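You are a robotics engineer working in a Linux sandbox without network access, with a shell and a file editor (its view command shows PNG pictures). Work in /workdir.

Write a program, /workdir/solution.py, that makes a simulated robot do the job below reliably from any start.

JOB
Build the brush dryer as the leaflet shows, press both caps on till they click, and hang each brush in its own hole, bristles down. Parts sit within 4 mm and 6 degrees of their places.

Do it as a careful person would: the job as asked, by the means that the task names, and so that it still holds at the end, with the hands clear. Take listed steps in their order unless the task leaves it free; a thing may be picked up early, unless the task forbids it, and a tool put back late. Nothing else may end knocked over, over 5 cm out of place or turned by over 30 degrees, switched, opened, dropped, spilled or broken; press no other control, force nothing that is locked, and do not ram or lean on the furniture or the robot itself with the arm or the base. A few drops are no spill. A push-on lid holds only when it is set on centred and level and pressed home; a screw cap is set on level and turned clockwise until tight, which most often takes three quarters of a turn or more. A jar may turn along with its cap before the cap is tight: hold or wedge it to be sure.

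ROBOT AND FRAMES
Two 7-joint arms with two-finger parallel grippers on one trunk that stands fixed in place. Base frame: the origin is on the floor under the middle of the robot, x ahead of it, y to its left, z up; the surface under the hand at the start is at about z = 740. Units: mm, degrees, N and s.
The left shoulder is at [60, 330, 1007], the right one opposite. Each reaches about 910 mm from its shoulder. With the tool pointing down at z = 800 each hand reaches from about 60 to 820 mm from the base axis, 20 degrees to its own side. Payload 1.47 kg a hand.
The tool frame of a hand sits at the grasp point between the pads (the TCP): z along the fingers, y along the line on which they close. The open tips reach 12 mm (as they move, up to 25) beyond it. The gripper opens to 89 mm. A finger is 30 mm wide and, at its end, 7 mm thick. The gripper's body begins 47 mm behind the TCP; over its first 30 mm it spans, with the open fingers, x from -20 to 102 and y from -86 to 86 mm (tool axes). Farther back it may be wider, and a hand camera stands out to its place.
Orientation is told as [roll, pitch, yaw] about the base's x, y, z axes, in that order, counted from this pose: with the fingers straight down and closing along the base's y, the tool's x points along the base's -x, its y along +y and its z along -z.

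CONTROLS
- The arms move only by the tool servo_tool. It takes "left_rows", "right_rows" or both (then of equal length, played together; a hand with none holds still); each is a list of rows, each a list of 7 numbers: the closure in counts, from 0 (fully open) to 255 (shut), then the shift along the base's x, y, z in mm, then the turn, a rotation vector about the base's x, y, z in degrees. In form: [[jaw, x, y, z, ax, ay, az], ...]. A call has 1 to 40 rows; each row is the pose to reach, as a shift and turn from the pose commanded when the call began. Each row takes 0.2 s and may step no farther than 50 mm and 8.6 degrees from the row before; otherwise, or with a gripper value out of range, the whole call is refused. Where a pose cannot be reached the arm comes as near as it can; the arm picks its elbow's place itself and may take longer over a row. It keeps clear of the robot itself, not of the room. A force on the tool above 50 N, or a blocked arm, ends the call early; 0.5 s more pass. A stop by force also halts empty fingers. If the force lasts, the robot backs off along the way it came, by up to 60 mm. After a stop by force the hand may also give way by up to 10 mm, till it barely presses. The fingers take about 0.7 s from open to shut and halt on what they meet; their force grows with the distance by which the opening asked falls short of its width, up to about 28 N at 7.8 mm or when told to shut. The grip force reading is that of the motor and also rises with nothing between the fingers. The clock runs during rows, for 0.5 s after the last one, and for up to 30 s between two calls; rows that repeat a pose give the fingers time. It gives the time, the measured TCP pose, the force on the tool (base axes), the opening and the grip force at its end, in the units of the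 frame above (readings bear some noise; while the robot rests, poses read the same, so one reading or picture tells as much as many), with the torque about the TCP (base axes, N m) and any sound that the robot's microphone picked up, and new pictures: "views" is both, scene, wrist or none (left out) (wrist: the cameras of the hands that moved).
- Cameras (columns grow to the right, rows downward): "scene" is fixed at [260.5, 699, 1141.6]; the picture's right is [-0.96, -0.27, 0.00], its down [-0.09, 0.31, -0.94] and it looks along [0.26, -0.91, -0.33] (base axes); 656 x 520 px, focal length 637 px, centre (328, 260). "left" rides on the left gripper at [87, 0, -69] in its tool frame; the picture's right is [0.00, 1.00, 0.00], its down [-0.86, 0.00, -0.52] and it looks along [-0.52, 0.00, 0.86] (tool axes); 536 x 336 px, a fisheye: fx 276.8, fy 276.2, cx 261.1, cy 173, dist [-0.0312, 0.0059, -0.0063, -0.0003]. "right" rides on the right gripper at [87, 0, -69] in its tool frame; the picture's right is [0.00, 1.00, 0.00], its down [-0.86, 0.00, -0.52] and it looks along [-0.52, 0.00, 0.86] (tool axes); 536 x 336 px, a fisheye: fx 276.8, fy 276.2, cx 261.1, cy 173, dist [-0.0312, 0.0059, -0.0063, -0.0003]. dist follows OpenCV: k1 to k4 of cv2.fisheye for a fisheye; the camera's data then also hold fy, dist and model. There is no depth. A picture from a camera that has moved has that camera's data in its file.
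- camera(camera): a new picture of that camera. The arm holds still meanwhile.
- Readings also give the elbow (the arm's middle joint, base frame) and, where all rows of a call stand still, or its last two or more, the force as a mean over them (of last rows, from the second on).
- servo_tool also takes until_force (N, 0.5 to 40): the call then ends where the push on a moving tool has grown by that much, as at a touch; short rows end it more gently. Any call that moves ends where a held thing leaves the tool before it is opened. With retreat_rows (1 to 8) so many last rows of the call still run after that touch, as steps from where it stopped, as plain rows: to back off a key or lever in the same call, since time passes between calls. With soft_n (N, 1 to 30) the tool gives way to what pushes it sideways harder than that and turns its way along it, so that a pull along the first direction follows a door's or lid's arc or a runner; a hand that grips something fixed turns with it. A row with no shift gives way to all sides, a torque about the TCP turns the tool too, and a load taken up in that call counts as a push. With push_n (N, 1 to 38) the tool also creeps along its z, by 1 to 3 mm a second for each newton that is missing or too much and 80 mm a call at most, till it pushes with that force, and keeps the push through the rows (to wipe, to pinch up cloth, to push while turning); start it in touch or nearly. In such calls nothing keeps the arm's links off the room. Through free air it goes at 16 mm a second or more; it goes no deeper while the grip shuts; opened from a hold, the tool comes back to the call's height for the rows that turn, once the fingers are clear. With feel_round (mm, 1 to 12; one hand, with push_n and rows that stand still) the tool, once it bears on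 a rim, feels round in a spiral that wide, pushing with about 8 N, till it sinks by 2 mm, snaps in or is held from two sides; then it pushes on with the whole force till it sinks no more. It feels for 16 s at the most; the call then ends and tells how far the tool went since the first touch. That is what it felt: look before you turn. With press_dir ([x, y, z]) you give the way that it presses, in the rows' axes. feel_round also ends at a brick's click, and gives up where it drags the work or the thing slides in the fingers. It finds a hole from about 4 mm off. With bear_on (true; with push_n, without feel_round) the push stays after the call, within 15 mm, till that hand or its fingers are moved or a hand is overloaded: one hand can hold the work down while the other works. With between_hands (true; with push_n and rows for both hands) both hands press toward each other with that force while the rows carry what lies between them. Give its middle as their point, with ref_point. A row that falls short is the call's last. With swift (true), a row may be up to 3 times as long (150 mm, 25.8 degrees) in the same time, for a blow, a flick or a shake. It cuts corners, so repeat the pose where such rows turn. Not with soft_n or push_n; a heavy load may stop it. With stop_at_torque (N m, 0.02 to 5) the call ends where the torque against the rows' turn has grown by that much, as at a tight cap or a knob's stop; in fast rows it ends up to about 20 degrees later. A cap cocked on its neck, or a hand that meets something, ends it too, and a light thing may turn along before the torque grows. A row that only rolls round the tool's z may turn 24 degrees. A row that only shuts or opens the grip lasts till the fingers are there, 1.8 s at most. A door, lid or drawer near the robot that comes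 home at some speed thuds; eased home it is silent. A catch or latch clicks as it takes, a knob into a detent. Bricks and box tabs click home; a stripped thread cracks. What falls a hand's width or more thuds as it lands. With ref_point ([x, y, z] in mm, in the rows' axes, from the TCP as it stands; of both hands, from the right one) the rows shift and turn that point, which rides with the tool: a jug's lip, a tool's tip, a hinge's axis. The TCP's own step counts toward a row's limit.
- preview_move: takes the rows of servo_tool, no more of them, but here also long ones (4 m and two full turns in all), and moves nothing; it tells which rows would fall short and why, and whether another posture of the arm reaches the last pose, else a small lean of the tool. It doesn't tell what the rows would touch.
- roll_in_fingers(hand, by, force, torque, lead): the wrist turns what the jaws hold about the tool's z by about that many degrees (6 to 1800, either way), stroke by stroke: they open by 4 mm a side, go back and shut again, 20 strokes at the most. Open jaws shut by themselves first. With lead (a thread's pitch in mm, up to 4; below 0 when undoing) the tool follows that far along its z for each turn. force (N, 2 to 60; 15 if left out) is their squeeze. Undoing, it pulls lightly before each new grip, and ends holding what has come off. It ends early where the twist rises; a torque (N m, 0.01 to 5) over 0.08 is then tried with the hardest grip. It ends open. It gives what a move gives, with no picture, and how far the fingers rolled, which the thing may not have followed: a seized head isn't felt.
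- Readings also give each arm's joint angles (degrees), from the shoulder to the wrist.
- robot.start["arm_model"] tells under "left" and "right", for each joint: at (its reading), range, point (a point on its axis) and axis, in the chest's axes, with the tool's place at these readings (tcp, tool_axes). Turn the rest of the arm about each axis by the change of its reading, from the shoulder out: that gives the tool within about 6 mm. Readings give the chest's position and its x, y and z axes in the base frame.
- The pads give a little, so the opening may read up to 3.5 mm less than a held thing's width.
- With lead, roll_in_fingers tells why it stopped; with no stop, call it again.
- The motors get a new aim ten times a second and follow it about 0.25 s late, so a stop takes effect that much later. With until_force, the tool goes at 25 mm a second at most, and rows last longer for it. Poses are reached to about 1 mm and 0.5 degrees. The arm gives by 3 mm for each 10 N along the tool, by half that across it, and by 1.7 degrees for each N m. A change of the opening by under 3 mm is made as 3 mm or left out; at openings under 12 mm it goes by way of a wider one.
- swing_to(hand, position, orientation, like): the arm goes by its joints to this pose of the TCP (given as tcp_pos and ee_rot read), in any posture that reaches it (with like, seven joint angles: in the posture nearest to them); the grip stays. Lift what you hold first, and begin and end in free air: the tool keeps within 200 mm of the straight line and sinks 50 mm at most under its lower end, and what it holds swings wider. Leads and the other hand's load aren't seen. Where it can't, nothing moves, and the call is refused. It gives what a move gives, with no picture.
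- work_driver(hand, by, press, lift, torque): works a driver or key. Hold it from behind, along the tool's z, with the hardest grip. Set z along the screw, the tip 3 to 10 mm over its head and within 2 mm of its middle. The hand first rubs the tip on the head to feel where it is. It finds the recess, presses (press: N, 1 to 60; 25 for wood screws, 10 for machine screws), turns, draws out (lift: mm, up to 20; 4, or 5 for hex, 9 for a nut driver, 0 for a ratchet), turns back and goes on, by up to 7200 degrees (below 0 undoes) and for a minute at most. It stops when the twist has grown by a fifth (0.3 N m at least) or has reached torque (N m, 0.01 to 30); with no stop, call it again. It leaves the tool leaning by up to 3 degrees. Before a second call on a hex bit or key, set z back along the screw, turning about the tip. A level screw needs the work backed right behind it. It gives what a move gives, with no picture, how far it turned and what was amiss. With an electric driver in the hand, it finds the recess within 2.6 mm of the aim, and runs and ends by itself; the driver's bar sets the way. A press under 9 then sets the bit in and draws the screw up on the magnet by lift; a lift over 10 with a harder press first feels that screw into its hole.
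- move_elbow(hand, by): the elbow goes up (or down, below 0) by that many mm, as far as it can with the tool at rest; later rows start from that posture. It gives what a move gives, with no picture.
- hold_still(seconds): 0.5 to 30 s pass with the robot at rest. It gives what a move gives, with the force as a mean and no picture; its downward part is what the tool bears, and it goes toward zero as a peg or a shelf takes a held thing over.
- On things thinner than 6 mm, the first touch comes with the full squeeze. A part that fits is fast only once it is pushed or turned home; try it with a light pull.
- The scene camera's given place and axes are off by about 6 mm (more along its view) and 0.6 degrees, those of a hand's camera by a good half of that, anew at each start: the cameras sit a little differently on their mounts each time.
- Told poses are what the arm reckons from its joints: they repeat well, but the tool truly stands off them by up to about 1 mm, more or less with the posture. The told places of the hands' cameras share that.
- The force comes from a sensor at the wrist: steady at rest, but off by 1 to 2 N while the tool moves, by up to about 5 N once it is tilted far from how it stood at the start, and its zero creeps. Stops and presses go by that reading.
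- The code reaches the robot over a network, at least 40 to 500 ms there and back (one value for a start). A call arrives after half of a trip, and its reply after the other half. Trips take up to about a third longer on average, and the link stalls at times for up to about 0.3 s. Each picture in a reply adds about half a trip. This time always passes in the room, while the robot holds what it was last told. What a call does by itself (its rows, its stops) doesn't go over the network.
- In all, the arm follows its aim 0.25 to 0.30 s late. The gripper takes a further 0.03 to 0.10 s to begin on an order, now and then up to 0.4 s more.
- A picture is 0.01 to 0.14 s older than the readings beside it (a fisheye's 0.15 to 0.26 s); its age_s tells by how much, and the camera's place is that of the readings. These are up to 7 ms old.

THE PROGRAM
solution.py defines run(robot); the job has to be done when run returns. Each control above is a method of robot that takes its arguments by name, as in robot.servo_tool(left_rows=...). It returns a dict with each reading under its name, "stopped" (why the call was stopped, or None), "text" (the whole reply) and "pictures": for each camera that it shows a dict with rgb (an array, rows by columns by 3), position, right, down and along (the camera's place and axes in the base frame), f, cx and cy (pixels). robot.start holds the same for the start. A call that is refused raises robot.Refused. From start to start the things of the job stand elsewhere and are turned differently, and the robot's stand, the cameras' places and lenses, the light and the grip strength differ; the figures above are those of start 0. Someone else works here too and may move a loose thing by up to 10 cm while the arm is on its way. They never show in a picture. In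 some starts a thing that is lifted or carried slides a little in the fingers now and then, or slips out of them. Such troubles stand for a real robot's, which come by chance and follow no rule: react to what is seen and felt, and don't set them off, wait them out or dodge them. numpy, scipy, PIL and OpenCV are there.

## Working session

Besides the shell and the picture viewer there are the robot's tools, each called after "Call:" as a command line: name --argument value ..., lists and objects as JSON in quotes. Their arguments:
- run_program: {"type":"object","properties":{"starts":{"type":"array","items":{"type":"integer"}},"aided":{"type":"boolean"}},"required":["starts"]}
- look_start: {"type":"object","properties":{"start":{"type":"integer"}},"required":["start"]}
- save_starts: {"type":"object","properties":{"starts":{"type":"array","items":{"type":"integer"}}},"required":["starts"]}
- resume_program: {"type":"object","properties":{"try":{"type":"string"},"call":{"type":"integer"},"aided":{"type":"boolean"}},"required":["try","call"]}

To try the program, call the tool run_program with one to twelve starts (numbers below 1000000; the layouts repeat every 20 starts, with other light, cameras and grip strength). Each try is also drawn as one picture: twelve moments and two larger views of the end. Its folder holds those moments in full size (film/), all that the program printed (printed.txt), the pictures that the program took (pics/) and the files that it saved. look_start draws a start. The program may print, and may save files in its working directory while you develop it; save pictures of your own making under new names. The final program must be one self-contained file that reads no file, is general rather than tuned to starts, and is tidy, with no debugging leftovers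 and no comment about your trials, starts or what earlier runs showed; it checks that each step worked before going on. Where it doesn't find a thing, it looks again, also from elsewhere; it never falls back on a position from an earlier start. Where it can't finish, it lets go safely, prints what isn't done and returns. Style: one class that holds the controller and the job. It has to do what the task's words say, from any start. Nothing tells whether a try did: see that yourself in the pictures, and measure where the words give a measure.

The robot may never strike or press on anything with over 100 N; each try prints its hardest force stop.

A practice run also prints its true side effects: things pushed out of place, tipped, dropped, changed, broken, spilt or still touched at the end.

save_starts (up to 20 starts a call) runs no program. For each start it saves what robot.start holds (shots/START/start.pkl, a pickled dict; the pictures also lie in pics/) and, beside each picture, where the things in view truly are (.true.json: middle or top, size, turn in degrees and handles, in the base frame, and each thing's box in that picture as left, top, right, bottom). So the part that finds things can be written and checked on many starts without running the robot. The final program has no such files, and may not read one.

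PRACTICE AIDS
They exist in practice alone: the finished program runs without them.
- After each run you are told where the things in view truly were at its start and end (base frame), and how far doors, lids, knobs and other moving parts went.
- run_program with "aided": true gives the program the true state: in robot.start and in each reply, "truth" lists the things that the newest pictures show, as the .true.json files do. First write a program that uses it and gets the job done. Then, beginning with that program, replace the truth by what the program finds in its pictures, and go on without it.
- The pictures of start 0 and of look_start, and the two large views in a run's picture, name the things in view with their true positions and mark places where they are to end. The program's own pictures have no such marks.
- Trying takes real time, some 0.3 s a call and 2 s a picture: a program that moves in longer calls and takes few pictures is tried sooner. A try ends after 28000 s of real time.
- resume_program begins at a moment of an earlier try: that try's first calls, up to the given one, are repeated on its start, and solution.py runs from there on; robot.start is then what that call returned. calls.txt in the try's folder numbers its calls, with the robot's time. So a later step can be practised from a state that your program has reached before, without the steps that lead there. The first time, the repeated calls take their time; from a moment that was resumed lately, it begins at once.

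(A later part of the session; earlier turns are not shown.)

```bash
cd /workdir && cat p_kit.py p_plan.py
```

```text
    # ------------------------------------------------------------------ the kit

    def lay_out_kit(self):
        """Describes the parts, in the leaflet's order, each at the place where the board keeps it.

        A part goes to `seat` in the frame of its `base`, which is known by its `marks`. It meets the base
        `entry` above the seat and counts as in within `home` of it. A grasp is a handicap, the tool's tilt,
        a height on the part's axis and the depth of that point along the fingers. `spins` are the sides from which the
        part can be taken, `turns` the ways in which it can sit.
        """
        def part(name, stored, rounding=0, **facts):
            body = facts["pieces"][0].points
            return SimpleNamespace(name=name, pose=stored and compose(self.board, stored), rounding=rounding,
                                   middle=(body.min(0) + body.max(0)) / 2, done=False, attempts=0, misses=[], **facts)

        any_way, square, sides = np.arange(-180, 180, 5), (0, 90, -90, 180), (POST_Y, -POST_Y)
        self.foot = part("foot", upright(FOOT_X), pieces=[
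            piece(lattice((-8.4, 8.4), (y - 8.4, y + 8.4), (SOCKET_TOP,)), "white", hole=True) for y in sides])
        self.posts = [part(
            f"{hand} post", upright(-104, 85 * side), material="wood", width=16, block=((-8, 8), (-8, 8), (0, 109)),
            pieces=[piece(lattice((-8, 8), (-8, 8), (0, POST_LENGTH)), "wood"),
                    piece(lathe((4, POST_LENGTH), (4, 108), (3, 109)))],
            grasps=[(0, 0, 74, 0), (30, LEVEL, 76, 18.5), (50, 80, 72, 21), (50, -45, 62, 31)], spins=square, turns=square,
            base=self.foot, marks=self.foot.pieces, seat=vec(0, POST_Y * side, SOCKET_FLOOR),
            entry=20, home=8, force=8) for hand, side in SIDE.items()]
        standing = [piece(lattice((-8, 8), (y - 8, y + 8), (SOCKET_TOP, SOCKET_FLOOR + POST_LENGTH)), "wood")
                    for y in sides]
        holes = [(y, diameter - 5.5) for diameter, _, _, y in BRUSHES.values()] + [(y, 8.6) for y in sides]
        rail = (-15, 15), (-132, 132), (0, RAIL_THICKNESS)
        self.rail = part(
            "rail", upright(-38, 0, 10), material="wood", width=30, block=rail, pieces=[piece(lattice(*rail), "wood")]
            + [piece(lathe((bore / 2, RAIL_THICKNESS), y=y), "wood", hole=True) for y, bore in holes],
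            grasps=[(0, 0, 20, 0), (30, 0, 26.5, 0)], spins=(90, -90), turns=(0,),
            base=self.foot, marks=standing, seat=vec(0, 0, SOCKET_FLOOR + POST_LENGTH), entry=25, home=6, force=8)
        self.caps = [part(
            f"{hand} cap", None, material=None, width=19, block=((-9, 9), (-9, 9), (0, 17)),
            pieces=[piece(lathe((9.5, 0), (9.5, 15), (7.3, 17)))],
            grasps=[(0, 0, 29, 0), (40, 0, 35, 0), (60, 35, 13.5, 20),
                    (0, LEVEL, 16.5, 18), (20, LEVEL, 13, 18), (40, LEVEL, 9.5, 18)],
            spins=any_way, turns=any_way, base=self.rail, marks=self.rail.pieces, seat=vec(0, POST_Y * side, RAIL_THICKNESS + 0.5),
            entry=10.5, home=8.5, force=8) for hand, side in SIDE.items()]
        self.brushes = []
        for colour, (diameter, below, cradle_y, hole_y) in BRUSHES.items():
            radius, ferrule = diameter / 2, (diameter - FERRULE_STEP) / 2
            handle = lathe((radius, 0), (radius, 66), (radius - 1.5, 95), (radius - 2.3, 97.2), (radius - 4, 98))
            self.brushes.append(part(
                f"{colour} brush", (vec(-32, cradle_y, 9.5 + radius), turn("y", 90)), material=colour,
                width=diameter, block=((-radius, radius), (-radius, radius), (-below, 98)), rounding=radius,
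                pieces=[piece(handle, colour), piece(lathe((ferrule, -45), (ferrule, -10)))],
                grasps=[(off + shallow, LEVEL, height, depth) for off, height in ((0, 43), (5, 37), (40, 58), (80, 78), (80, 22))
                        for shallow, depth in ((0, 13), (4, 16), (40, 18), (70, 20.5))],
                spins=any_way, turns=any_way, base=self.rail, marks=self.rail.pieces,
                seat=vec(0, hole_y, RAIL_THICKNESS), entry=below, home=4, force=3))
        self.parts = [*self.posts, self.rail, *self.caps, *self.brushes]

    def clutter(self, without=None):
        """The blocks that stand on the board and round it, each with its pose and the radius of its edges."""
        leaflet = compose(self.board, (vec(180, 0, -8), turn("y", 36))), ((0, 200), (-260, 260), (0, 330)), 0
        blocks = [((14, 99), (-141, 141), (0, 12)), ((-600, 600), (-900, -500), (-8, 900)),
                  ((-140, 140), (-280, 280), (-40, 0)), ((-600, 600), (-900, 900), (-900, -BOARD_THICKNESS))]
        for side in (1, -1):
            blocks += [((40, 70), (103 * side, 133 * side), (0, SOCKET_TOP)),
                       ((-118, -90), (71 * side, 99 * side), (0, 12)), ((-54, -21), (80 * side, 90 * side), (0, 10))]
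        for diameter, _, y, _ in BRUSHES.values():
            blocks += [(x, (y - diameter / 2 - 4.5, y + diameter / 2 + 4.5), (0, diameter + 8))
                       for x in ((-21, -13), (40, 47))]
        return [leaflet] + [(self.board, block, 0) for block in blocks] + [
            (part.pose, part.block, part.rounding) for part in self.parts if part.pose and part is not without]

    def ground(self, points):
        """Points of the board's frame, set down on the board or the table."""
        beside = (np.abs(points[..., :2]) - 5 > BOARD_HALF).any(-1, keepdims=True)
        return place(self.board, points * (1, 1, 0) - BOARD_THICKNESS * UP * beside)

    @staticmethod
    def seat(part, angle=0, raised=0):
        return compose(part.base.pose, (part.seat + UP * raised, turn("z", angle)))

    def sits(self, part):
        """Whether the part was last seen in its seat. A cap may still wait to be pressed home."""
        point, axes = compose(invert(self.seat(part)), part.pose)
        return bool(norm(point[:2]) < 4 and -4 < point[2] < part.home and axes[2, 2] > np.cos(np.radians(6))
                    and (part is not self.rail or axes[0, 0] > np.cos(np.radians(6))))

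    # ------------------------------------------------------------------ room to move

    @staticmethod
    def finger_blocks(gap):
        """The blocks that make up the two fingers, in the tool frame."""
        tip = np.interp(gap, (30, 44, 67, 89), (25, 23.7, 19.3, 12))
        blocks = [((-13, 15), (0, 7), (0, -13)), ((-14, 16), (0, 13), (-13, -40)),
                  ((-17, 17), (0, 22), (-36, -75)), ((-8, 8), (22, 50), (-55, -85))]
        return [(x, side * (vec(*y) + gap / 2), vec(*z) + tip) for x, y, z in blocks for side in (1, -1)]

    def hand_points(self, gap):
        """Points all over a hand, in the tool frame: fingers, body, side box, camera and wrist."""
        body = [((-24, 34), (-54, 54), (-47, -75)), ((-60, 0), (-35, 35), (-75, -125)),
                ((30, 115), (-20, 20), (-54, -105))]
        return np.vstack([*(filled(block, 7) for block in self.finger_blocks(gap)), *(filled(b, 15) for b in body),
                          lathe((42, -90), (46, -105), *product((25, 50), range(-120, -270, -15)))])

    def room(self, hand, points, without=None):
        """How far these points of a hand stay from each thing about; below 0 where they reach into it."""
        other_hand = (self.rest(OTHER[hand]), ((-60, 115), (-90, 90), (-400, 25)), 0)
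        distances = []
        for (point, axes), block, rounding in self.clutter(without) + [other_hand]:
            low, high = np.sort(block).T[..., None]
            beyond = np.abs(axes.T @ (points - point).T - (low + high) / 2) - (high - low) / 2 + rounding
            distances.append(np.min(np.sqrt((beyond.clip(0) ** 2).sum(0)) + beyond.max(0).clip(max=0)) - rounding)
        return np.array(distances)

    def rest(self, hand):
        return vec(430, self.board[0][1] + 330 * SIDE[hand], 1100), aim(0)

    def over(self, hand, pose, height):
        """The pose raised to a height, and drawn toward the hand's place of rest as far as its reach needs."""
        point, axes = pose
        for share in np.arange(0, 0.7, 0.1) if height > point[2] else ():
            raised = vec(*(point + share * (self.rest(hand)[0] - point))[:2], height)
            if self.posture(hand, raised, axes) is not None:
                return raised, axes
        return pose

    def go(self, hand, pose, gap=None):
        """Takes a hand to a pose by the lowest way that is clear. The other hand makes room first."""
        if self.active == OTHER[hand]:
            self.go(self.active, self.rest(self.active))
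        self.active = hand
        start = self.goal[hand]
        points = self.hand_points(self.gap(hand))
        if self.held:
            points = np.vstack([points, place(invert(self.held.grip), filled(self.held.part.block, 8))])
        ends = place(start, points), place(pose, points)
        if self.posture(hand, *pose) is None:
            raise RuntimeError(f"the {hand} hand cannot reach {pose[0].round()}")
        ways = []
        for height in range(int(min(start[0][2], pose[0][2])), 1130, 20):
            up, over = self.over(hand, start, height), self.over(hand, pose, height)
            steps = [(point, axes) for (first, axes), (last, _) in ((start, up), (over, pose))
                     for point in np.linspace(first, last, 4)] + [step for step, _ in self.swings(hand, up[0], over, 25, 5)]
            lack = max(min(20, *(0.3 * norm(cloud - end).max() - 3 for end in ends)) - self.room(hand, cloud).min()
                       for cloud in (place(step, points) for step in steps))
            ways.append((lack, up, over))
            if lack <= 0:
                break
        _, up, over = min(ways, key=lambda way: way[0])
        if up is not start:
            self.move(hand, *up, step=30)
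        self.travel(hand, over)
        if over is not pose or gap is not None and abs(gap - self.gap(hand)) > 3:
            self.move(hand, *pose, step=25, gap=gap)

    def hands_for(self, point):
        """Both hands, first the one on whose side the point lies."""
        return sorted(SIDE, key=lambda hand: -SIDE[hand] * (point[1] - 0.9 * self.board[0][1]))

    def choose(self, hand, part, poses, gap):
        """Picks the handiest of these tool poses. Gives its cost and its index, or None if none will do."""
        points, ranking = self.hand_points(gap), []
        for index, pose in enumerate(poses):
            level = is_level(pose[1])
            usual = aim(4 * SIDE[hand], LEVEL) if level else aim(-SIDE[hand])
            awkward = norm(turn_vector(pose[1] @ usual.T))
            if level and awkward > 30:
                continue
            room = self.room(hand, place(pose, points), without=part)
            if room.min() > 0.5:
                cost = np.sum((6 - room).clip(0) ** 2) + awkward * (awkward / 10 if level else 0.2)
                ranking.append((cost + 150 * sum(norm(pose[0] - point) < 12 for point in part.misses), index))
        return next((choice for choice in sorted(ranking)[:20] if all(
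            self.posture(hand, *backed(poses[choice[1]], by)) is not None for by in (0, STAND_OFF))), None)

    def plan(self, part, grasps, targets, raised=0):
        """Chooses a hand, its grip (pose on the part) and opening, and one of the target poses. None if nothing fits."""
        hands = self.hands_for((part.pose[0] + targets[0][0]) / 2)
        best, least = None, np.inf
        for (tight, play), (hand, farther), (handicap, tilt, height, depth) in product(
                ((0, TAKING_PLAY), (100, TIGHT_PLAY)), zip(hands, (50, 0) if part.attempts > 3 else (0, 50)), grasps):
            cost, width = tight + farther + handicap, part.width - FERRULE_STEP * (height < 0)
            grips = [backed((UP * height, aim(spin, tilt)), depth) for spin in part.spins]
            taking = cost < least and self.choose(
                hand, part, [compose(part.pose, grip) for grip in grips], width + play)
            leaving = taking and cost + taking[0] < least and self.choose(
                hand, part, [compose((point + raised * UP, axes), grips[taking[1]]) for point, axes in targets],
                width + LEAVING_PLAY)
            if leaving and cost + taking[0] + leaving[0] < least:
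                least = cost + taking[0] + leaving[0]
                best = SimpleNamespace(part=part, hand=hand, grip=grips[taking[1]], width=width, play=play,
                                       target=targets[leaving[1]])
        return best
```

```bash
cd /workdir && cat p_vision.py p_find.py
```

```text
    # ------------------------------------------------------------------ pictures

    def view_of(self, camera, picture):
        """A picture as linear light, with its camera's told pose and the pixels that show the room."""
        left, _, right = np.linalg.svd(np.array([picture["right"], picture["down"], picture["along"]], float).T)
        light = cv2.GaussianBlur((picture["rgb"] / np.float32(255)) ** 2.2, (0, 0), 0.7)
        view = SimpleNamespace(camera=camera, lens=picture, told=(vec(*picture["position"]), left @ right),
                               light=light, clear=np.ones(light.shape[:2], np.uint8))
        if camera in SIDE:
            view.told = place(self.pose(camera), CAMERA_ON_HAND), view.told[1]
            rows, columns = np.indices(view.clear.shape)
            view.clear[np.hypot(rows - picture["cy"], columns - picture["cx"]) > 1.02 * picture["f"]] = 0
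            for finger in self.finger_blocks(self.gap(camera)):
                seen = self.pixels(view, place(self.pose(camera), lattice(*finger)))
                cv2.fillConvexPoly(view.clear, cv2.convexHull(np.int32(seen.round())), 0)
        view.clear = cv2.erode(view.clear, np.ones((5, 5)), borderValue=0)
        view.light /= np.percentile(view.light[view.clear > 0, 1], 85)
        return view

    def look(self, camera):
        self.call("hold_still", seconds=0.5)
        return self.view_of(camera, self.call("camera", camera=camera)["pictures"][camera])

    def eye(self, view):
        return nudge(view.told, self.mount[view.camera], view.told[1], np.zeros(3))

    def pixels(self, view, points):
        x, y, z = np.moveaxis(place(invert(self.eye(view)), points), -1, 0)
        lens, off_axis = view.lens, np.hypot(x, y) + 1e-9
        if "dist" in lens:
            angle = np.minimum(np.arctan2(off_axis, z), 1.4)
            scale = angle * np.polyval([*lens["dist"][::-1], 1], angle ** 2) / off_axis
        else:
            scale = 1 / np.maximum(z, 1)
        return np.stack([lens["cx"] + lens["f"] * scale * x, lens["cy"] + lens.get("fy", lens["f"]) * scale * y], -1)

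    @staticmethod
    def sample(view, pixels):
        """The light at a table of pixels, and whether each of them shows the room."""
        pixels = pixels.astype(np.float32)
        return (cv2.remap(view.light, pixels, None, cv2.INTER_CUBIC).clip(0),
                cv2.remap(view.clear, pixels, None, cv2.INTER_NEAREST) > 0)

    @staticmethod
    def tint(light):
        red, green, blue = np.moveaxis(np.log(light.clip(0) ** (1 / 2.2) + 0.04), -1, 0)
        return np.stack([red - green, blue - green, (red + green + blue) / 3], -1)

    def looks_like(self, light, material, leeway=0.0):
        """Tells for each of these colours whether no other material is nearer in tint by more than `leeway`."""
        tint = self.tint(light)
        distance = {name: norm((tint - typical) * (1, 1, 0.2)) for name, typical in TINTS.items()}
        return distance[material] <= np.min(list(distance.values()), 0) + leeway

    def outline(self, view, shape, pose):
        """Points on a piece's outline as this view has it: in the thing's frame, as pixels, outward normals."""
        rays = shape.points - place(invert(pose), self.eye(view)[0])
        ahead = unit(unit(rays).mean(0))
        across = unit(np.cross(ahead, np.eye(3)[np.abs(ahead).argmin()]))
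        flat = np.c_[rays @ across, rays @ np.cross(ahead, across)] / (rays @ ahead)[:, None]
        order = cv2.convexHull(np.float32(1000 * flat), returnPoints=False).ravel()
        order = np.r_[order, order[0]]
        corners = shape.points[order]
        length = np.r_[0, np.cumsum(norm(np.diff(unit(rays[order]), axis=0)))] * view.lens["f"]
        stops = np.linspace(0, length[-1], int(np.clip(length[-1] / 3, 12, 200)), endpoint=False) + 0.5
        points, onward = (np.stack([np.interp(at, length, values) for values in corners.T], -1)
                          for at in (stops, stops + 0.1))
        pixels = self.pixels(view, place(pose, points))
        return points, pixels, unit(self.pixels(view, place(pose, onward)) - pixels)[:, ::-1] * (1, -1)

    def edges(self, view, shape, pose, reach):
        """Seeks a piece's edge within `reach` pixels of its outline. Also counts the outline's points in sight."""
        points, pixels, normals = self.outline(view, shape, pose)
        steps = np.arange(-reach - 3, reach + 3.1, 0.5)
        lines = pixels[:, None] + steps[:, None] * normals[:, None]
        aside = normals[:, None, ::-1] * (1, -1)
        light, clear = self.sample(view, lines)
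        light = (light + self.sample(view, lines + aside)[0] + self.sample(view, lines - aside)[0]) / 3
        inner, outer = light[:, :-10], light[:, 10:]
        fall = norm(light[:, 4:-6] - light[:, 6:-4])
        good = clear[:, 5:-5] & (fall > 0.03 * light[:, 5:-5].max(-1) + 0.003)
        if shape.hole:
            good &= self.looks_like(outer, shape.material, 0.15) & (light[:, 4:-6] < light[:, 6:-4])[..., 0]
        elif shape.material:
            good &= self.looks_like(inner, shape.material, 0.15) & ~self.looks_like(outer, shape.material)
        before, peak, after = fall[:, :-2], fall[:, 1:-1], fall[:, 2:]
        merit = peak * (good[:, 1:-1] & (peak >= before) & (peak >= after)) / (1 + (steps[6:-6] / reach) ** 2)
        best = np.arange(len(points)), merit.argmax(1)
        offset = steps[6:-6][best[1]] + (before - after)[best] / np.minimum(4 * (before + after - 2 * peak)[best], -1e-9)
        in_sight = clear[:, len(steps) // 2]
        found = in_sight & (merit[best] > 0)
        return SimpleNamespace(view=view, points=points[found], normals=normals[found], in_sight=in_sight.sum(),
                               pixels=(pixels + offset[:, None] * normals)[found])

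    def fit(self, views, pieces, guess, slack, frame=np.eye(3), reach=8, calibrate=None):
        """Moves a model onto its edges in the views. Gives the pose and the share of its outline that matches.

        `slack` tells how far the guess may be off: three shifts and three turns in the axes `frame`.
        With `calibrate`, the mount of that camera is fitted along with the pose.
        """
        pivot = np.vstack([shape.points for shape in pieces]).mean(0)
        spread = np.r_[slack, [5, 5, 8, 0.7, 0.7, 0.7] if calibrate else []]

        def posed(change):
            if calibrate:
                self.mount[calibrate] = change[6:] * spread[6:]
            return nudge(guess, change[:6] * spread[:6], frame, pivot)

        def misses(change):
            pose = posed(change)
            return np.concatenate([((self.pixels(view, place(pose, points)) - pixels) * normals).sum(1)
                                   for view, points, pixels, normals in marks])

        change = np.zeros(len(spread))
        for width in (reach, reach, max(reach // 2, 2), 3, 2):
            found = [[self.edges(view, shape, posed(change), width) for shape in pieces] for view in views]
            marks = [(view, *(np.vstack([getattr(edge, name) for edge in edges])
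                              for name in ("points", "pixels", "normals"))) for view, edges in zip(views, found)]
            for _ in range(4):
                miss = misses(change)
                slopes = np.stack([misses(change + 1e-3 * step) - miss for step in np.eye(len(change))], 1) / 1e-3
                weighted = slopes.T / (1 + (miss / (width / 4)) ** 2) / (1 + len(miss) / 60)
                change -= np.linalg.solve(weighted @ slopes + np.eye(len(change)), weighted @ miss + change)
        in_sight = sum(edge.in_sight for edges in found for edge in edges)
        return posed(change), (np.abs(misses(change)) < 1.2).sum() / max(in_sight, 20)

    # ------------------------------------------------------------------ finding things

    def view_from(self, hand, point, axes):
        """A picture from this pose, or from as little above it as leaves room."""
        points = self.hand_points(LOOKING_GAP)
        while point[2] < 1100 and self.room(hand, place((point, axes), points)).min() < 20:
            point = point + 10 * UP
        self.go(hand, (point, axes), LOOKING_GAP)
        return self.look(hand)

    def views_from(self, stations, enough=None):
        """Pictures from those of these stations (hand, point, tool axes) that can be reached, till there are enough."""
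        views = []
        for station in stations:
            if len(views) != enough:
                with suppress(RuntimeError):
                    views.append(self.view_from(*station))
        if not views:
            raise RuntimeError("no camera can get there")
        return views

    def survey(self, ahead=0):
        return self.views_from((hand, place(self.board, vec(x + ahead, y * side, z)), aim(heading * side, tilt))
                               for hand, side in SIDE.items() for x, y, z, heading, tilt in SURVEY)

    def rough_board(self, views):
        """The board's pose from the largest green patch on the table, or None."""
        points = lattice(np.arange(100, 1000, 4), np.arange(-700, 700, 4), (TABLE_HEIGHT + BOARD_THICKNESS,))
        points = points.reshape(225, 350, 3)
        green, seen = np.zeros((2, *points.shape[:2]))
        for view in views:
            light, clear = self.sample(view, self.pixels(view, points))
            tint = self.tint(cv2.blur(light, (3, 3)))
            if clear.any():
                tint -= np.median(tint[clear & (tint[..., 2] >= np.percentile(tint[clear, 2], 70))], 0)
                green += clear & (tint[..., 0] < -0.08) & (tint[..., 1] < 0.04) & (tint[..., 2] > -1.2)
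                seen += clear
        mask = cv2.morphologyEx(np.uint8(green > 0.4 * seen), cv2.MORPH_OPEN, np.ones((3, 3)))
        _, labels, stats, _ = cv2.connectedComponentsWithStats(cv2.dilate(mask, np.ones((5, 5))))
        if len(stats) < 2:
            return None
        patch = points[(labels == 1 + stats[1:, cv2.CC_STAT_AREA].argmax()) & (mask > 0)]
        middle, size, angle = cv2.minAreaRect(np.float32(patch[:, :2]))
        if np.abs(np.sort(size) / 2 - BOARD_HALF).max() > 50:
            return None
        return vec(*middle, patch[0, 2]), turn("z", wrap(angle + 90 * (size[0] > size[1]), 180))

    def fit_board(self, views, calibrate=False):
        """Measures the board in a survey, and carries along all that is on it. Tells whether that worked.

        With `calibrate`, which needs the kit as it comes, it also finds how the cameras sit on the hands.
        """
        x, y = BOARD_HALF
        marks = [piece(lattice((-x, x), (-y, y), (0, -BOARD_THICKNESS)), "board")]
        guess, poses = self.rough_board(views) or self.board, []
        for hand in SIDE:
            own = [view for view in views if view.camera == hand]
            if not own:
                return False
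            pose, share = self.fit(own, marks, guess, (20, 20, 0.1, 0.01, 0.01, 5), reach=24)
            if calibrate:
                kit = [shape for part in (self.foot, self.rail)
                       for shape in moved(part.pieces, compose(invert(self.board), part.pose))]
                pose, share = self.fit(own, marks + kit, pose, (5, 5, 1, 0.01, 0.01, 2), reach=6, calibrate=hand)
            if share < 0.4:
                return False
            poses.append(pose)
        board = (poses[0][0] + poses[1][0]) / 2, turn("z", np.mean([turn_vector(axes)[2] for _, axes in poses]))
        for part in (self.foot, *self.parts):
            part.pose = part.pose and compose(board, compose(invert(self.board), part.pose))
        self.board = board
        return True

    def screened(self, view, things):
        """The view cut down to the table between its front edge and the leaflet, less these blocks."""
        def patch(pose, block):
            corners = self.pixels(view, place(pose, filled(block, 30))).round()
            return cv2.fillConvexPoly(0 * view.clear, cv2.convexHull(np.int32(corners)), 1)

        clear = view.clear * patch(self.board, ((-215, 180), (-500, 500), (-8, -8)))
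        for pose, block, *_ in things:
            clear[patch(pose, np.sort(block) + (-4, 4)) > 0] = 0
        return SimpleNamespace(**{**vars(view), "clear": clear})

    def cap_spots(self, views):
        """Places where a white thing of a cap's size stands out from its ground, the likeliest first."""
        points = self.ground(lattice(np.arange(-230, 176, 2), np.arange(-490, 490, 2), (0,))).reshape(-1, 490, 3)
        across, down = np.mgrid[-9:10, -9:10] * 2
        radius, sector = np.hypot(across, down), np.floor(np.arctan2(down, across) / np.pi * 4) % 8
        middle, sectors = radius < 7, [(radius > 11) & (radius < 17) & (sector == k) for k in range(8)]
        things = [thing for thing in self.clutter() if np.ptp(thing[1][0]) < 200]
        total, seen = np.zeros((2, *points.shape[:2]))
        for view in views:
            light, clear = self.sample(self.screened(view, things), self.pixels(view, points + 16 * UP))
            white = np.log(light.min(-1) + 0.02)
            disc = cv2.filter2D(ndimage.grey_closing(white, 5), -1, middle / middle.sum())  # its hole filled in
            ring = [cv2.filter2D(white, -1, zone / zone.sum()) for zone in sectors]
            weight = clear * (300 / norm(points + 16 * UP - self.eye(view)[0])) ** 3
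            total += weight * (disc - np.sort(ring, 0)[-2]).clip(-0.05, 0.3) * self.looks_like(light, "white", 0.1)
            seen += weight
        likeness = ndimage.gaussian_filter(total / (seen + 0.2), 1.5)
        return [np.average(points[blob], 0, likeness[blob]) for blob in blobs(likeness - 0.03, np.max)]

    def streaks(self, part, views):
        """Middle and axes of the three streaks in space that best have a part's length and colour."""
        points = place(self.board, lattice(np.arange(-200, 180, 4), np.arange(-480, 480, 4), np.arange(-4, 170, 4)))
        others = [other for other in self.parts if other.pose and other is not part]
        total, seen = np.zeros((2, len(points)))
        for view in views:
            coloured = self.looks_like(view.light, part.material)
            free = self.screened(view, [(other.pose, other.block) for other in others]).clear
            view = self.screened(view, [(other.pose, other.block) for other in others if other.material == part.material])
            view.light, view.clear = np.float32(coloured), view.clear * (free | coloured)
            match, clear = map(np.ravel, self.sample(view, self.pixels(view, points).reshape(95 * 240, -1, 2)))
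            total, seen = total + clear * match, seen + clear
        likeness = total / (seen + 1.5)
        ways = np.array([turn("z", heading) @ turn("y", tilt) for tilt in (0, 15, 30, 45, 60, 72, 82, 90)
                         for heading in np.linspace(0, 360, 1 + tilt // 2, endpoint=False)])
        spans = ways[:, None, :, 2] * np.linspace(-0.5, 0.5, 11)[:, None] * np.ptp(part.pieces[0].points, 0).max()
        for _ in range(3):
            seeds = np.argsort(likeness)[-2000:]
            cells = np.c_[np.unravel_index(seeds, (95, 240, 44))][:, None, None] + np.float32(spans / 4)
            merit = ndimage.map_coordinates(likeness.reshape(95, 240, 44), cells.T, order=1).mean(0)
            way, seed = np.unravel_index(merit.argmax(), merit.shape)
            middle = points[seeds[seed]]
            yield middle, self.board[1] @ ways[way]
            for point in place((middle, self.board[1]), spans[way]):
                likeness[norm(points - point) < part.width] = 0

    def variants(self, part, pose):
        """The poses in which a part may be if it is roughly in this one."""
        if part in self.caps:  # on its rim, its top, its side or its rounded edge
            spot = self.ground(place(invert(self.board), place(pose, part.middle)))
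            stances = [(0, 0, 8.5), (0, 180, 8.5)] + [
                (heading, *stance) for stance in ((90, 9.5), (121, 11.5)) for heading in range(0, 360, 30)]
            poses = [(spot + aside + height * UP, turn("z", heading) @ turn("y", tilt))
                     for aside in lattice((0, -5, 5), (0, -5, 5), (0,)) for heading, tilt, height in stances]
        else:  # farther along, end for end, or rolled
            lengthwise, across = np.eye(3)[[1, 2] if part is self.rail else [2, 0]]
            poses = [compose(pose, (part.middle + shift * lengthwise, turn(across, flip) @ turn(lengthwise, roll)))
                     for shift, flip, roll in product((0, -20, 20), (0, 180), (0, 30, 60) if part in self.posts else (0,))]
            poses = [centred for centred in poses if centred[1][2, 2] > -0.7]  # but not on its head
        return [pose] + [compose(centred, upright(*-part.middle)) for centred in poses]

    def locate(self, part, views, guess):
        """Fits a part in all the ways in which it may lie near a guess. Gives the best pose and how sure it is."""
        if part in self.caps:
            return surest(self.match(part, views, pose, (4, 4, 0.5, 0.2, 0.2, 15), 6)
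                          for pose in self.variants(part, guess))
        fits = (self.match(part, views, pose, ANYHOW, 14) for pose in self.variants(part, guess))
        return surest((pose, share * min(self.colouring(part, views, pose) / 0.7, 1)) for pose, share in fits)

    def guesses(self, part, views):
        """The poses in which these views suggest that a lost part is, the likeliest first."""
        seat, sure = self.match(part, views, self.seat(part), IN_SEAT)
        if sure > 0.3:
            yield seat
        if part in self.caps:
            yield from (upright(*spot) for spot in self.cap_spots(views))
        else:
            lengthwise = turn("x", 90) @ turn("y", -90) if part is self.rail else np.eye(3)
            fits = [self.locate(part, views, compose(streak, invert((part.middle, lengthwise.T))))
                    for streak in self.streaks(part, views)]
            yield from (pose for pose, _ in sorted(fits, key=lambda fit: -fit[1]))

    def colouring(self, part, views, pose):
        """The share of a part's body, in this pose, that has the part's colour in the views."""
        points = place(pose, part.middle + np.linspace(0, 0.8, 9)[:, None, None] * (part.pieces[0].points - part.middle))
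        samples = [self.sample(view, self.pixels(view, points)) for view in views]
        coloured = np.concatenate([self.looks_like(light[clear], part.material) for light, clear in samples])
        return coloured.sum() / max(len(coloured), 1)

    def shading(self, views, pose):
        """How well the light on a cap in this pose agrees with the views: up is bright, its hole dark."""
        barrel = lathe((9.5, 3), (9.5, 7), (9.5, 11), (9.5, 14))
        top, rim, hole = lathe((2, 17), (4, 17), (6, 17)), lathe((6.8, 0)), lathe((1, 0), (2.5, 0))
        points = place(pose, np.vstack([barrel, top, rim, hole]))
        normals = np.vstack([unit(barrel * (1, 1, 0)), 0 * top + UP, 0 * rim - UP, 0 * hole - UP]) @ pose[1].T
        shade = 0.6 * normals[:, 2].clip(0) - (np.arange(len(points)) >= len(points) - len(hole))
        expected, actual = [], []
        for view in views:
            light, clear = self.sample(view, self.pixels(view, points)[None])
            facing = clear[0] & ((unit(self.eye(view)[0] - points) * normals).sum(1) > 0.2)
            if facing.any():
                shine = np.log(light[0, facing].mean(-1) + 0.02)
                expected.extend(shade[facing] - shade[facing].mean())
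                actual.extend(shine - shine.mean())
        return np.dot(expected, actual) / (norm(vec(*expected)) * np.hypot(norm(vec(*actual)), 0.7) + 1e-9)

    def match(self, part, views, guess, slack, reach=8):
        """Fits a part that is not in the hand. Gives its pose and how sure that is, up to 1."""
        pieces = part.pieces
        if part in self.posts and guess[1][2, 2] > 0.9:
            pieces = [piece(np.maximum(pieces[0].points, (-8, -8, part.entry)), part.material), pieces[1]]
        elif part in self.caps and guess[0][2] > self.board[0][2] + POST_LENGTH:
            pieces = [piece(pieces[0].points, "white")]
        elif part in self.caps:  # white on white: the outline alone tells little
            pose, share = self.fit(views, pieces, guess, slack, reach=reach)
            return pose, share * self.shading(views, pose)
        return self.fit(views, pieces, guess, slack, reach=reach)

    def examine(self, part, guess):
        """Looks at a place from three sides. Tells whether the part is there, somewhere near this pose."""
        middle = place(guess, part.middle)
        hand, height = self.hands_for(middle)[0], STAND_OFF if part in self.caps else 120
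        part.pose = guess
        views = self.views_from(((hand, *compose((middle, turn("y", -lean)), (vec(x, 0, height), aim(heading))))
                                 for lean in (0, 20, 40) for x, heading in ((-60, 90), (-60, -90), (0, 0))), 3)
        pose, sure = self.locate(part, views, guess)
        if sure < 0.7:
            pose, sure = self.locate(part, views, pose)
        part.pose = pose if sure > 0.5 else None
        return part.pose is not None

    def find(self, part):
        """Finds how a part lies: where it was last seen, in its seat, or anywhere. Tells whether that worked."""
        if part.pose and self.examine(part, part.pose):
            return True
        for ahead in (0, 80, -50):
            views = self.survey(ahead)
            self.fit_board(views)
            if any(self.examine(part, guess) for guess in self.guesses(part, views)):
                return True
        return False

    def find_kit(self):
        """Finds the board, how the cameras sit, and where the two caps are."""
        views = [self.view_of(camera, picture) for camera, picture in self.robot.start["pictures"].items()]
        self.board = self.rough_board(views)
        for x, (hand, side) in product((380, 500), SIDE.items()):
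            if not self.board:
                self.travel(hand, (vec(x, 200 * side, 1100), aim(0, 20)))
                views.append(self.look(hand))
                self.board = self.rough_board(views)
        if not self.board:
            raise RuntimeError("the work board is nowhere to be seen")
        self.lay_out_kit()
        for hand in SIDE:
            self.travel(hand, self.rest(hand))
        for ahead in (0, 40):
            views = self.survey(ahead)
            if self.fit_board(views, calibrate=True):
                spots = self.cap_spots(views)[:2]
                for cap, spot in zip(self.caps, sorted(spots, key=lambda spot: -spot[1])):
                    cap.pose = upright(*spot)
                return
        raise RuntimeError("the work board could not be measured")
```

```bash
cd /workdir && cat p_job.py p_tail.py; cat dev.py; cat x3.py; cat mk.sh
```

```text
    # ------------------------------------------------------------------ handling a part

    def holds(self, grasp):
        return -4 < self.gap(grasp.hand) - grasp.width < 3

    def held_pose(self):
        return compose(self.pose(self.held.hand), invert(self.held.grip))

    def measure_base(self, hand, part):
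        """Measures what the part goes into, with the hand that will bring it."""
        for tilt in (20, 35, 50) if part in self.brushes else (0, 20, 35):
            with suppress(RuntimeError):
                view = self.view_from(hand, *backed((self.seat(part, raised=part.entry)[0], aim(0, tilt)), 85))
                pose, share = self.fit([view], part.marks, part.base.pose, (4, 4, 0.3, 0.1, 0.1, 0.5))
                if share > 0.4:
                    part.base.pose = pose
                    return
        self.fit_board(self.survey())
        raise RuntimeError(f"the {part.base.name} is not as expected")

    def measure_grip(self):
        """Sees how the held part sits in the fingers, in which it may have slid."""
        hand, part = self.held.hand, self.held.part
        view, tool, expected = self.look(hand), self.pose(hand), self.held_pose()
        if not self.holds(self.held):
            raise RuntimeError("it slipped out of the fingers")
        slack = (5, 0.5, 5, 0.5, 1.5, 0.5) if tool[1][2, 2] > -0.95 else (0.7, 0.5, 4, 0.2, 0.4, 0.3)
        (point, axes), share = surest(
            self.fit([view], part.pieces, expected, slack, tool[1], reach) for reach in (4, 8, 16))
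        slid = norm(point - expected[0])
        if share > 0.3:  # a small difference is as likely the picture's error as a slide
            self.held.grip = compose(invert((point if slid > 2.5 else (point + expected[0]) / 2, axes)), tool)
        if part in self.caps and (slid > 3.5 or share <= 0.3):
            raise RuntimeError("it has slid too far in the fingers")

    def take(self, grasp):
        """Has a last look at a part, grips it and lifts it."""
        hand, part = grasp.hand, grasp.part
        self.go(hand, backed(compose(part.pose, grasp.grip)), LOOKING_GAP)
        pose, sure = self.match(part, [self.look(hand)], part.pose, AT_REST)
        if sure < 0.3:
            raise RuntimeError("it is not where it was")
        part.pose = grasp.place = pose
        tool, lift = compose(pose, grasp.grip), 15 + (part.entry if self.sits(part) else 25)
        part.misses.append(tool[0])
        self.move(hand, *backed(tool, 50), gap=grasp.width + grasp.play, hold=1)
        if self.move(hand, *tool, step=5, until_force=6):
            if norm(self.pose(hand)[0] - tool[0]) > 2:
                raise RuntimeError("the fingers met something")
            self.move(hand, *backed(self.goal[hand], 1.5))
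            grasp.grip = compose(invert(pose), self.goal[hand])
        self.move(hand, gap=0, hold=3)
        if not self.holds(grasp):
            raise RuntimeError("the fingers missed it")
        self.held, part.pose, part.misses = grasp, None, []
        self.shift(hand, UP * lift, step=15)

    def lower(self, target, by):
        """Lowers the held part till it bears on something. Gives its height over the target pose."""
        self.shift(self.held.hand, -UP * by, step=3, until_force=self.held.part.force)
        return self.held_pose()[0][2] - target[0][2]

    def insert(self, seat):
        """Brings the held part over its seat and lowers it in. Where it meets the rim, it tries a little aside."""
        hand, part = self.held.hand, self.held.part

        def above(clearance):
            point, axes = compose(seat, self.held.grip)
            return point + UP * (part.entry + clearance), axes

        if is_level(above(20)[1]):
            self.go(hand, backed(above(20)))
            self.move(hand, *above(20), step=20)
        else:
            self.go(hand, above(20))
        asides = sorted(lattice(*[np.arange(-2, 3) * 1.2] * 2, (0,)), key=norm)
        for count, aside in enumerate(asides[:21]):
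            if count % 5 == 0:
                self.measure_grip()
            point, axes = above(6)
            self.move(hand, point + aside, axes, step=10)
            if self.lower(seat, part.entry + 16) < part.home:
                return
            self.move(hand, point + aside, step=10)
        raise RuntimeError("it does not go in")

    def release(self):
        """Opens just enough to free the held part, and draws back."""
        hand = self.held.hand
        self.held.part.pose, self.held = self.held_pose(), None
        self.move(hand, gap=self.gap(hand) + LEAVING_PLAY, hold=2)
        self.move(hand, *backed(self.goal[hand]), step=12)

    def let_go(self):
        """Sets down what is still held, in its place, and frees the hand."""
        hand = self.active
        if self.held and self.holds(self.held):
            with suppress(RuntimeError):
                point, axes = compose(self.held.place, self.held.grip)
                self.go(hand, (point + 40 * UP, axes))
        if self.held and self.holds(self.held):
            with suppress(RuntimeError):
                self.lower(self.held.place, self.goal[hand][0][2] - TABLE_HEIGHT)
            with suppress(RuntimeError):
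                self.release()
        elif hand:
            with suppress(RuntimeError):
                if self.jaw[hand] == 255:
                    self.move(hand, gap=max(self.gap(hand) + LEAVING_PLAY, 15), hold=2)
                if self.room(hand, place(self.goal[hand], self.hand_points(self.gap(hand)))).min() < 30:
                    self.move(hand, *backed(self.goal[hand], 50), step=12)
        self.held = None

    def lay_down(self, part):
        """Lays a part that cannot be seated as it lies on the free front of the board."""
        middle = upright(*-np.mean(part.block, 1))
        poses = [compose(compose(self.board, (vec(x, 0, part.width / 2 + 6), axes @ turn("z", roll))), middle)
                 for x, axes in ((-75, turn("x", 90)), (-88, turn("x", -90)), (-88, turn("y", -90)))
                 for roll in part.turns]
        free = [pose for pose in poses if self.room("left", place(pose, filled(part.block, 8)), part).min() > 0]
        heights = (45, 25, 65, 10, 85, -20, -35) if part in self.brushes else part.middle[2] * vec(1, 0.4, 1.6)
        tilts = (90, 60, 120, 30, 150) if part in self.caps else (90, 60, 120)
        grasps = [(abs(tilt - 90) + 10 * depth + 15 * rank, side * tilt, height, depth) for tilt, depth, (rank, height), side
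                  in product(tilts, (18, 22.5), enumerate(heights), (1, -1))]
        grasp = free and self.plan(part, grasps, free)
        if not grasp:
            raise RuntimeError("no hand can take it as it lies")
        self.take(grasp)
        grasp.place = grasp.target
        self.let_go()

    def press(self, cap):
        """Pushes a cap down with the shut fingertips, harder by steps till it clicks."""
        poses = [compose((cap.pose[0] + 17 * UP, aim(heading, tilt)), upright(13 * (tilt > 0), 0, -25))
                 for tilt in (0, 35) for heading in cap.turns]
        for hand in self.hands_for(cap.pose[0]):
            choice = self.choose(hand, cap, poses, 0)
            if choice:
                break
        else:
            raise RuntimeError("there is no room to press it")
        point, axes = poses[choice[1]]
        over, before = (point + 12 * UP, axes), self.caps_home
        self.go(hand, backed(over, 15), gap=0)
        self.move(hand, *over, step=10, hold=2)
        if not self.shift(hand, -25 * UP, step=2, until_force=4):
            raise RuntimeError("the fingers did not meet it")
        for force in (15, 23, 31, 38, 38):
            if self.caps_home == before:
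                self.move(hand, hold=7, push_n=force, press_dir=[0, 0, -1])
        self.move(hand, *backed(over, 50), step=30)
        self.make_good(hand)
        self.confirm(cap)

    # ------------------------------------------------------------------ the job

    def calm_view(self, hand):
        """Waits till the dryer, which sways easily, shows at rest in two pictures, and gives the second."""
        for _ in range(80):
            views = self.look(hand), self.look(hand)
            before, after = (self.tint(cv2.GaussianBlur(view.light, (0, 0), 2)) for view in views)
            if np.sum((norm(after - before) > 0.12) & (views[1].clear > 0)) < 30:
                return views[1]
            self.call("hold_still", seconds=12)
        raise RuntimeError("the dryer does not come to rest")

    def seen_in_seat(self, part, view):
        pose, sure = self.match(part, [view], part.pose, IN_SEAT)
        if sure > 0.3:
            part.pose = pose
        return sure > 0.3 and self.sits(part)

    def confirm(self, part):
        """Looks whether the part from which the hand has just drawn back is in its seat."""
        self.move(self.active, gap=LOOKING_GAP)
        if not self.seen_in_seat(part, self.calm_view(self.active)):
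            raise RuntimeError("it is not seen in its seat")

    def caps_done(self):
        return sum(cap.done for cap in self.caps)

    def bring(self, part):
        """Takes a part, carries it to its seat and puts it in. Tells whether it lay so that a hand could."""
        grasp = self.plan(part, part.grasps, [self.seat(part, angle) for angle in part.turns], part.home - 2)
        if grasp:
            seat = compose(invert(part.base.pose), grasp.target)
            self.measure_base(grasp.hand, part)
            self.take(grasp)
            self.caps_home = min(self.caps_home, self.caps_done())
            self.insert(compose(part.base.pose, seat))
            self.release()
            self.confirm(part)
        return grasp is not None

    def attach(self, part):
        """One attempt to get a part into its seat, from wherever it is."""
        if (part.attempts > 1 or part in self.caps) and not self.find(part):
            part.attempts += ATTEMPTS // 2
            raise RuntimeError("it is nowhere to be seen")
        if not self.sits(part) and not self.bring(part):
            self.lay_down(part)
            return
        if part in self.caps and self.caps_home <= self.caps_done():
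            self.press(part)
            if self.caps_home <= self.caps_done():
                raise RuntimeError("it did not click")
        part.done = True

    def inspect(self):
        """Looks the dryer over from both sides, and presses on a cap that has come loose."""
        views = [view for hand, side in SIDE.items() for view in self.views_from(
            ((hand, place(self.rail.pose, vec(-70, 125 * side, 80)), aim(-15 * side, tilt)) for tilt in (50, 35, 20)), 1)]
        for part in (self.rail, *self.caps, *self.brushes):
            nearest = min(views, key=lambda view: norm(view.told[0] - self.seat(part)[0]))
            if part.done and not self.seen_in_seat(part, nearest) and not (self.find(part) and self.sits(part)):
                print(f"{part.name}: it is no longer in its seat")
                part.done = False
        for cap in self.caps:
            if cap.done and self.caps_home < self.caps_done():
                self.press(cap)

    def next_part(self):
        """The first part still to do. A brush that gives trouble waits till the others are out of its way."""
        waiting = [part for part in self.parts if not part.done]
        if all(part in self.brushes for part in waiting):
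            waiting.sort(key=lambda part: part.attempts // 4)
        return waiting[0] if waiting and waiting[0].attempts < ATTEMPTS else None

    def attempt(self, name, step, *arguments):
        try:
            step(*arguments)
        except RuntimeError as trouble:
            print(f"{name}: {trouble}")
            self.let_go()

    def build(self):
        while part := self.next_part():
            part.attempts += 1
            self.attempt(part.name, self.attach, part)
            if self.rail.done and (self.caps_home < self.caps_done() or not self.next_part()):
                self.attempt("inspection", self.inspect)

    def run(self):
        try:
            self.find_kit()
            self.build()
        except RuntimeError as trouble:
            print(trouble)
        if self.active:
            with suppress(RuntimeError):
                self.go(self.active, self.rest(self.active), FULL_GAP)
        left = [part.name for part in self.parts if not part.done] if self.parts else ["the whole dryer"]
        if not left and self.caps_home < len(self.caps):
            left = ["pressing a loose cap home"]
        print("Not done: " + ", ".join(left) if left else "The dryer is built and all brushes hang in it.")


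def run(robot):
    BrushDryer(robot).run()

import pickle, traceback, inspect, time
np.set_printoptions(linewidth=200,suppress=True,precision=1)
class Dev(BrushDryer):
    def __init__(s,robot):
        s.log=[]; s.f=open('full.txt','w'); s.n=0; s.part=None; s.truth=None; s.pk={}
        super().__init__(robot)
    def dbg(s,*a): print(f'[{s.n} {s.reading["time"]}]',*a,file=s.f,flush=True)
    def say(s,*a): print(*a); s.dbg(*a)
    def call(s,c,**k):
        r=super().call(c,**k); s.n+=1
        ex=[l for l in r.get('text','').split('\n') if l and not l.startswith(('time','left_','right_','chest','left joints','right joints')) and 'as much as was asked' not in l]
        if ex and c!='camera': s.dbg('     >>',' | '.join(ex)[:300])
        if c=='camera':
            st=[f.function for f in inspect.stack()[1:10] if f.function not in('look','view_from','views_from','call','<genexpr>','calm_view')]
            s.truth=r.get('truth')
            s.log.append(dict(tag=st[0],part=s.part and s.part.name,cam=k['camera'],pic=r['pictures'][k['camera']],n=s.n,read={k:v for k,v in s.reading.items() if k not in('pictures','arm_model','truth')},truth=s.truth,
                state=dict(board=s.board,mount={c:m.copy() for c,m in s.mount.items()},foot=s.foot.pose if s.parts else None,poses=[p.pose for p in s.parts],grip=s.held and s.held.grip)))
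        return r
    def err(s,part,pose):
        key={'post':'square post','cap':'post cap','rail':'brush rail','foot':'dryer foot'}.get(part.name.split()[-1],part.name.split()[0])
        c=[t for t in s.truth or [] if key in t['name']]
        if not c: return '-'
        mid=place(pose,vec(0,0,13) if part is s.foot else np.mean(part.block,1)); t=min(c,key=lambda t:norm(vec(*t['centre'])-mid))
        return f"{mid-vec(*t['centre'])} tilt {t['tilt']}"
    def fit(s,*a,**k):
        r=super().fit(*a,**k); s.share=round(float(r[1]),2); s.last=r[0]; return r
    def match(s,part,views,guess,*a):
        r=super().match(part,views,guess,*a)
        if len(views)==1 and a[0] is not ANYHOW and len(a)==1: s.dbg('match',part.name,round(float(r[1]),2),'moved',r[0][0]-guess[0],'err',s.err(part,r[0]),'in seat',compose(invert(s.seat(part)),r[0])[0] if r[0][0][2]>750 and norm(r[0][0]-s.seat(part)[0])<30 else '')
        return r
    def locate(s,*a):
        r=super().locate(*a); s.ms=getattr(s,'ms',[])+[round(float(r[1]),2)]; return r
    def examine(s,part,g):
        s.ms=[]; r=super().examine(part,g); s.dbg('examine',part.name,r,s.ms,r and (part.pose[0]-s.board[0],part.pose[1][:,2],s.err(part,part.pose))); return r
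    def fit_board(s,v,**k):
        r=super().fit_board(v,**k); s.dbg('board',r,s.share,s.board[0],turn_vector(s.board[1]),s.mount); return r
    def measure_base(s,h,p):
        o=p.base.pose[0]; super().measure_base(h,p); s.dbg('base',p.name,h,s.share,'moved',p.base.pose[0]-o,'err',s.err(p.base,p.base.pose),'rel',p.base.pose[0]-s.board[0],turn_vector(p.base.pose[1]))
    def measure_grip(s):
        h=s.held.hand; o=invert(s.held.grip); super().measure_grip(); n=invert(s.held.grip); p=s.held.part; g=UP*o[1].T.dot(-o[0])[2]
        s.dbg('grip',p.name,s.share,'slid',place(n,g)-place(o,g),'turn',turn_vector(n[1]@o[1].T),'err',s.err(p,compose(s.pose(h),n)))
    def lower(s,t,by):
        h=s.held.hand; r=super().lower(t,by); s.dbg('lower',round(r,1),'F',s.reading[h+'_contact_force'],'off goal',s.pose(h)[0]-s.goal[h][0]); s.pk[s.held.part.name]=s.pk.get(s.held.part.name,0)+1; return r
    def plan(s,p,*a):
        r=super().plan(p,*a); s.dbg('plan',p.name,r and (r.hand,r.play,r.grip[0],r.grip[1][:,2],(p.pose[1]@r.grip[1])[:,2],(r.target[1]@r.grip[1])[:,2])); return r
    def lay_down(s,p):
        s.say('LAY DOWN',p.name); super().lay_down(p)
    def attach(s,p,**k):
        s.part=p; s.dbg('=====',p.name); return super().attach(p,**k)
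    def calm_view(s,h):
        t=s.reading['time']; n=len(s.log); r=super().calm_view(h)
        if len(s.log)>n+2: s.say('RATTLE',s.part.name,round(s.reading['time']-t))
        return r
    def let_go(s):
        s.dbg('TROUBLE',traceback.format_exc().splitlines()[-1]); super().let_go()
def run(robot):
    s=globals().get('Exp',Dev)(robot)
    try: s.run()
    except Exception: s.say(traceback.format_exc()[-900:])
    finally:
        print('t',s.reading['time'],'calls',s.n,'pecks',{k:v for k,v in s.pk.items() if v>1}); pickle.dump(s.log,open('log.pkl','wb'))
class Exp(Dev):
    """dev only: lets parts fall during the carry, to test the recovery"""
    def key(s,p): return {'post':'square post','cap':'post cap','rail':'brush rail'}.get(p.name.split()[-1],p.name.split()[0])
    def take(s,g):
        p=g.part
        if not hasattr(s,'rng'): s.rng=np.random.default_rng(int(abs(s.mount['left'][0])*1e6)+SEED); s.drops={}
        s.due=None; super().take(g)
        if s.drops.get(p.name,0)<LIMIT and s.rng.random()<CHANCE.get(p.name.split()[-1],0):
            s.due=int(s.rng.integers(0,7 if p in s.brushes else 4))
    def call(s,c,**k):
        if s.held and getattr(s,'due',None) is not None and c in('swing_to','servo_tool','hold_still'):
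            s.due-=1
            if s.due<0 or c=='hold_still':
                s.due=None; h=s.active; p=s.held.part; s.drops[p.name]=s.drops.get(p.name,0)+1; s.goal[h]=s.pose(h)
                at=compose(s.pose(h),invert(s.held.grip))[0]-s.board[0]
                s.move(h,gap=s.held.width+5,hold=6); s.fell=at; s.gone=True
                raise RuntimeError(f'DROP from {at.round()}')
        return super().call(c,**k)
    def holds(s,g): return not getattr(s,'gone',0) and super().holds(g)
    def find(s,p):
        s.gone=False
        return s.find2(p)
    def find2(s,p):
        r=super().find(p)
        if getattr(s,'fell',None) is not None:
            T={}
            for e in s.log[-13:]:
                for t in e['truth'] or []:
                    if s.key(p) in t['name'] and all(q is p or not q.pose or norm(place(q.pose,np.mean(q.block,1))-vec(*t['centre']))>9 for q in s.parts): T[0]=t
            s.say('  lies',[((vec(*t['centre'])-s.board[0]).round(),t['yaw'],t['tilt']) for t in T.values()],'found' if r else 'LOST'); s.fell=None
        return r
    def lay_out_kit(s):
        super().lay_out_kit()
        if NOBRUSH:
            for p in s.brushes: p.attempts=99
#!/bin/bash
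cd /workdir; cat p_head.py p_util.py p_motion.py p_kit.py p_plan.py p_vision.py p_find.py p_job.py p_tail.py "$@" > solution.py && python3 -c "import solution" && wc -l solution.py
```

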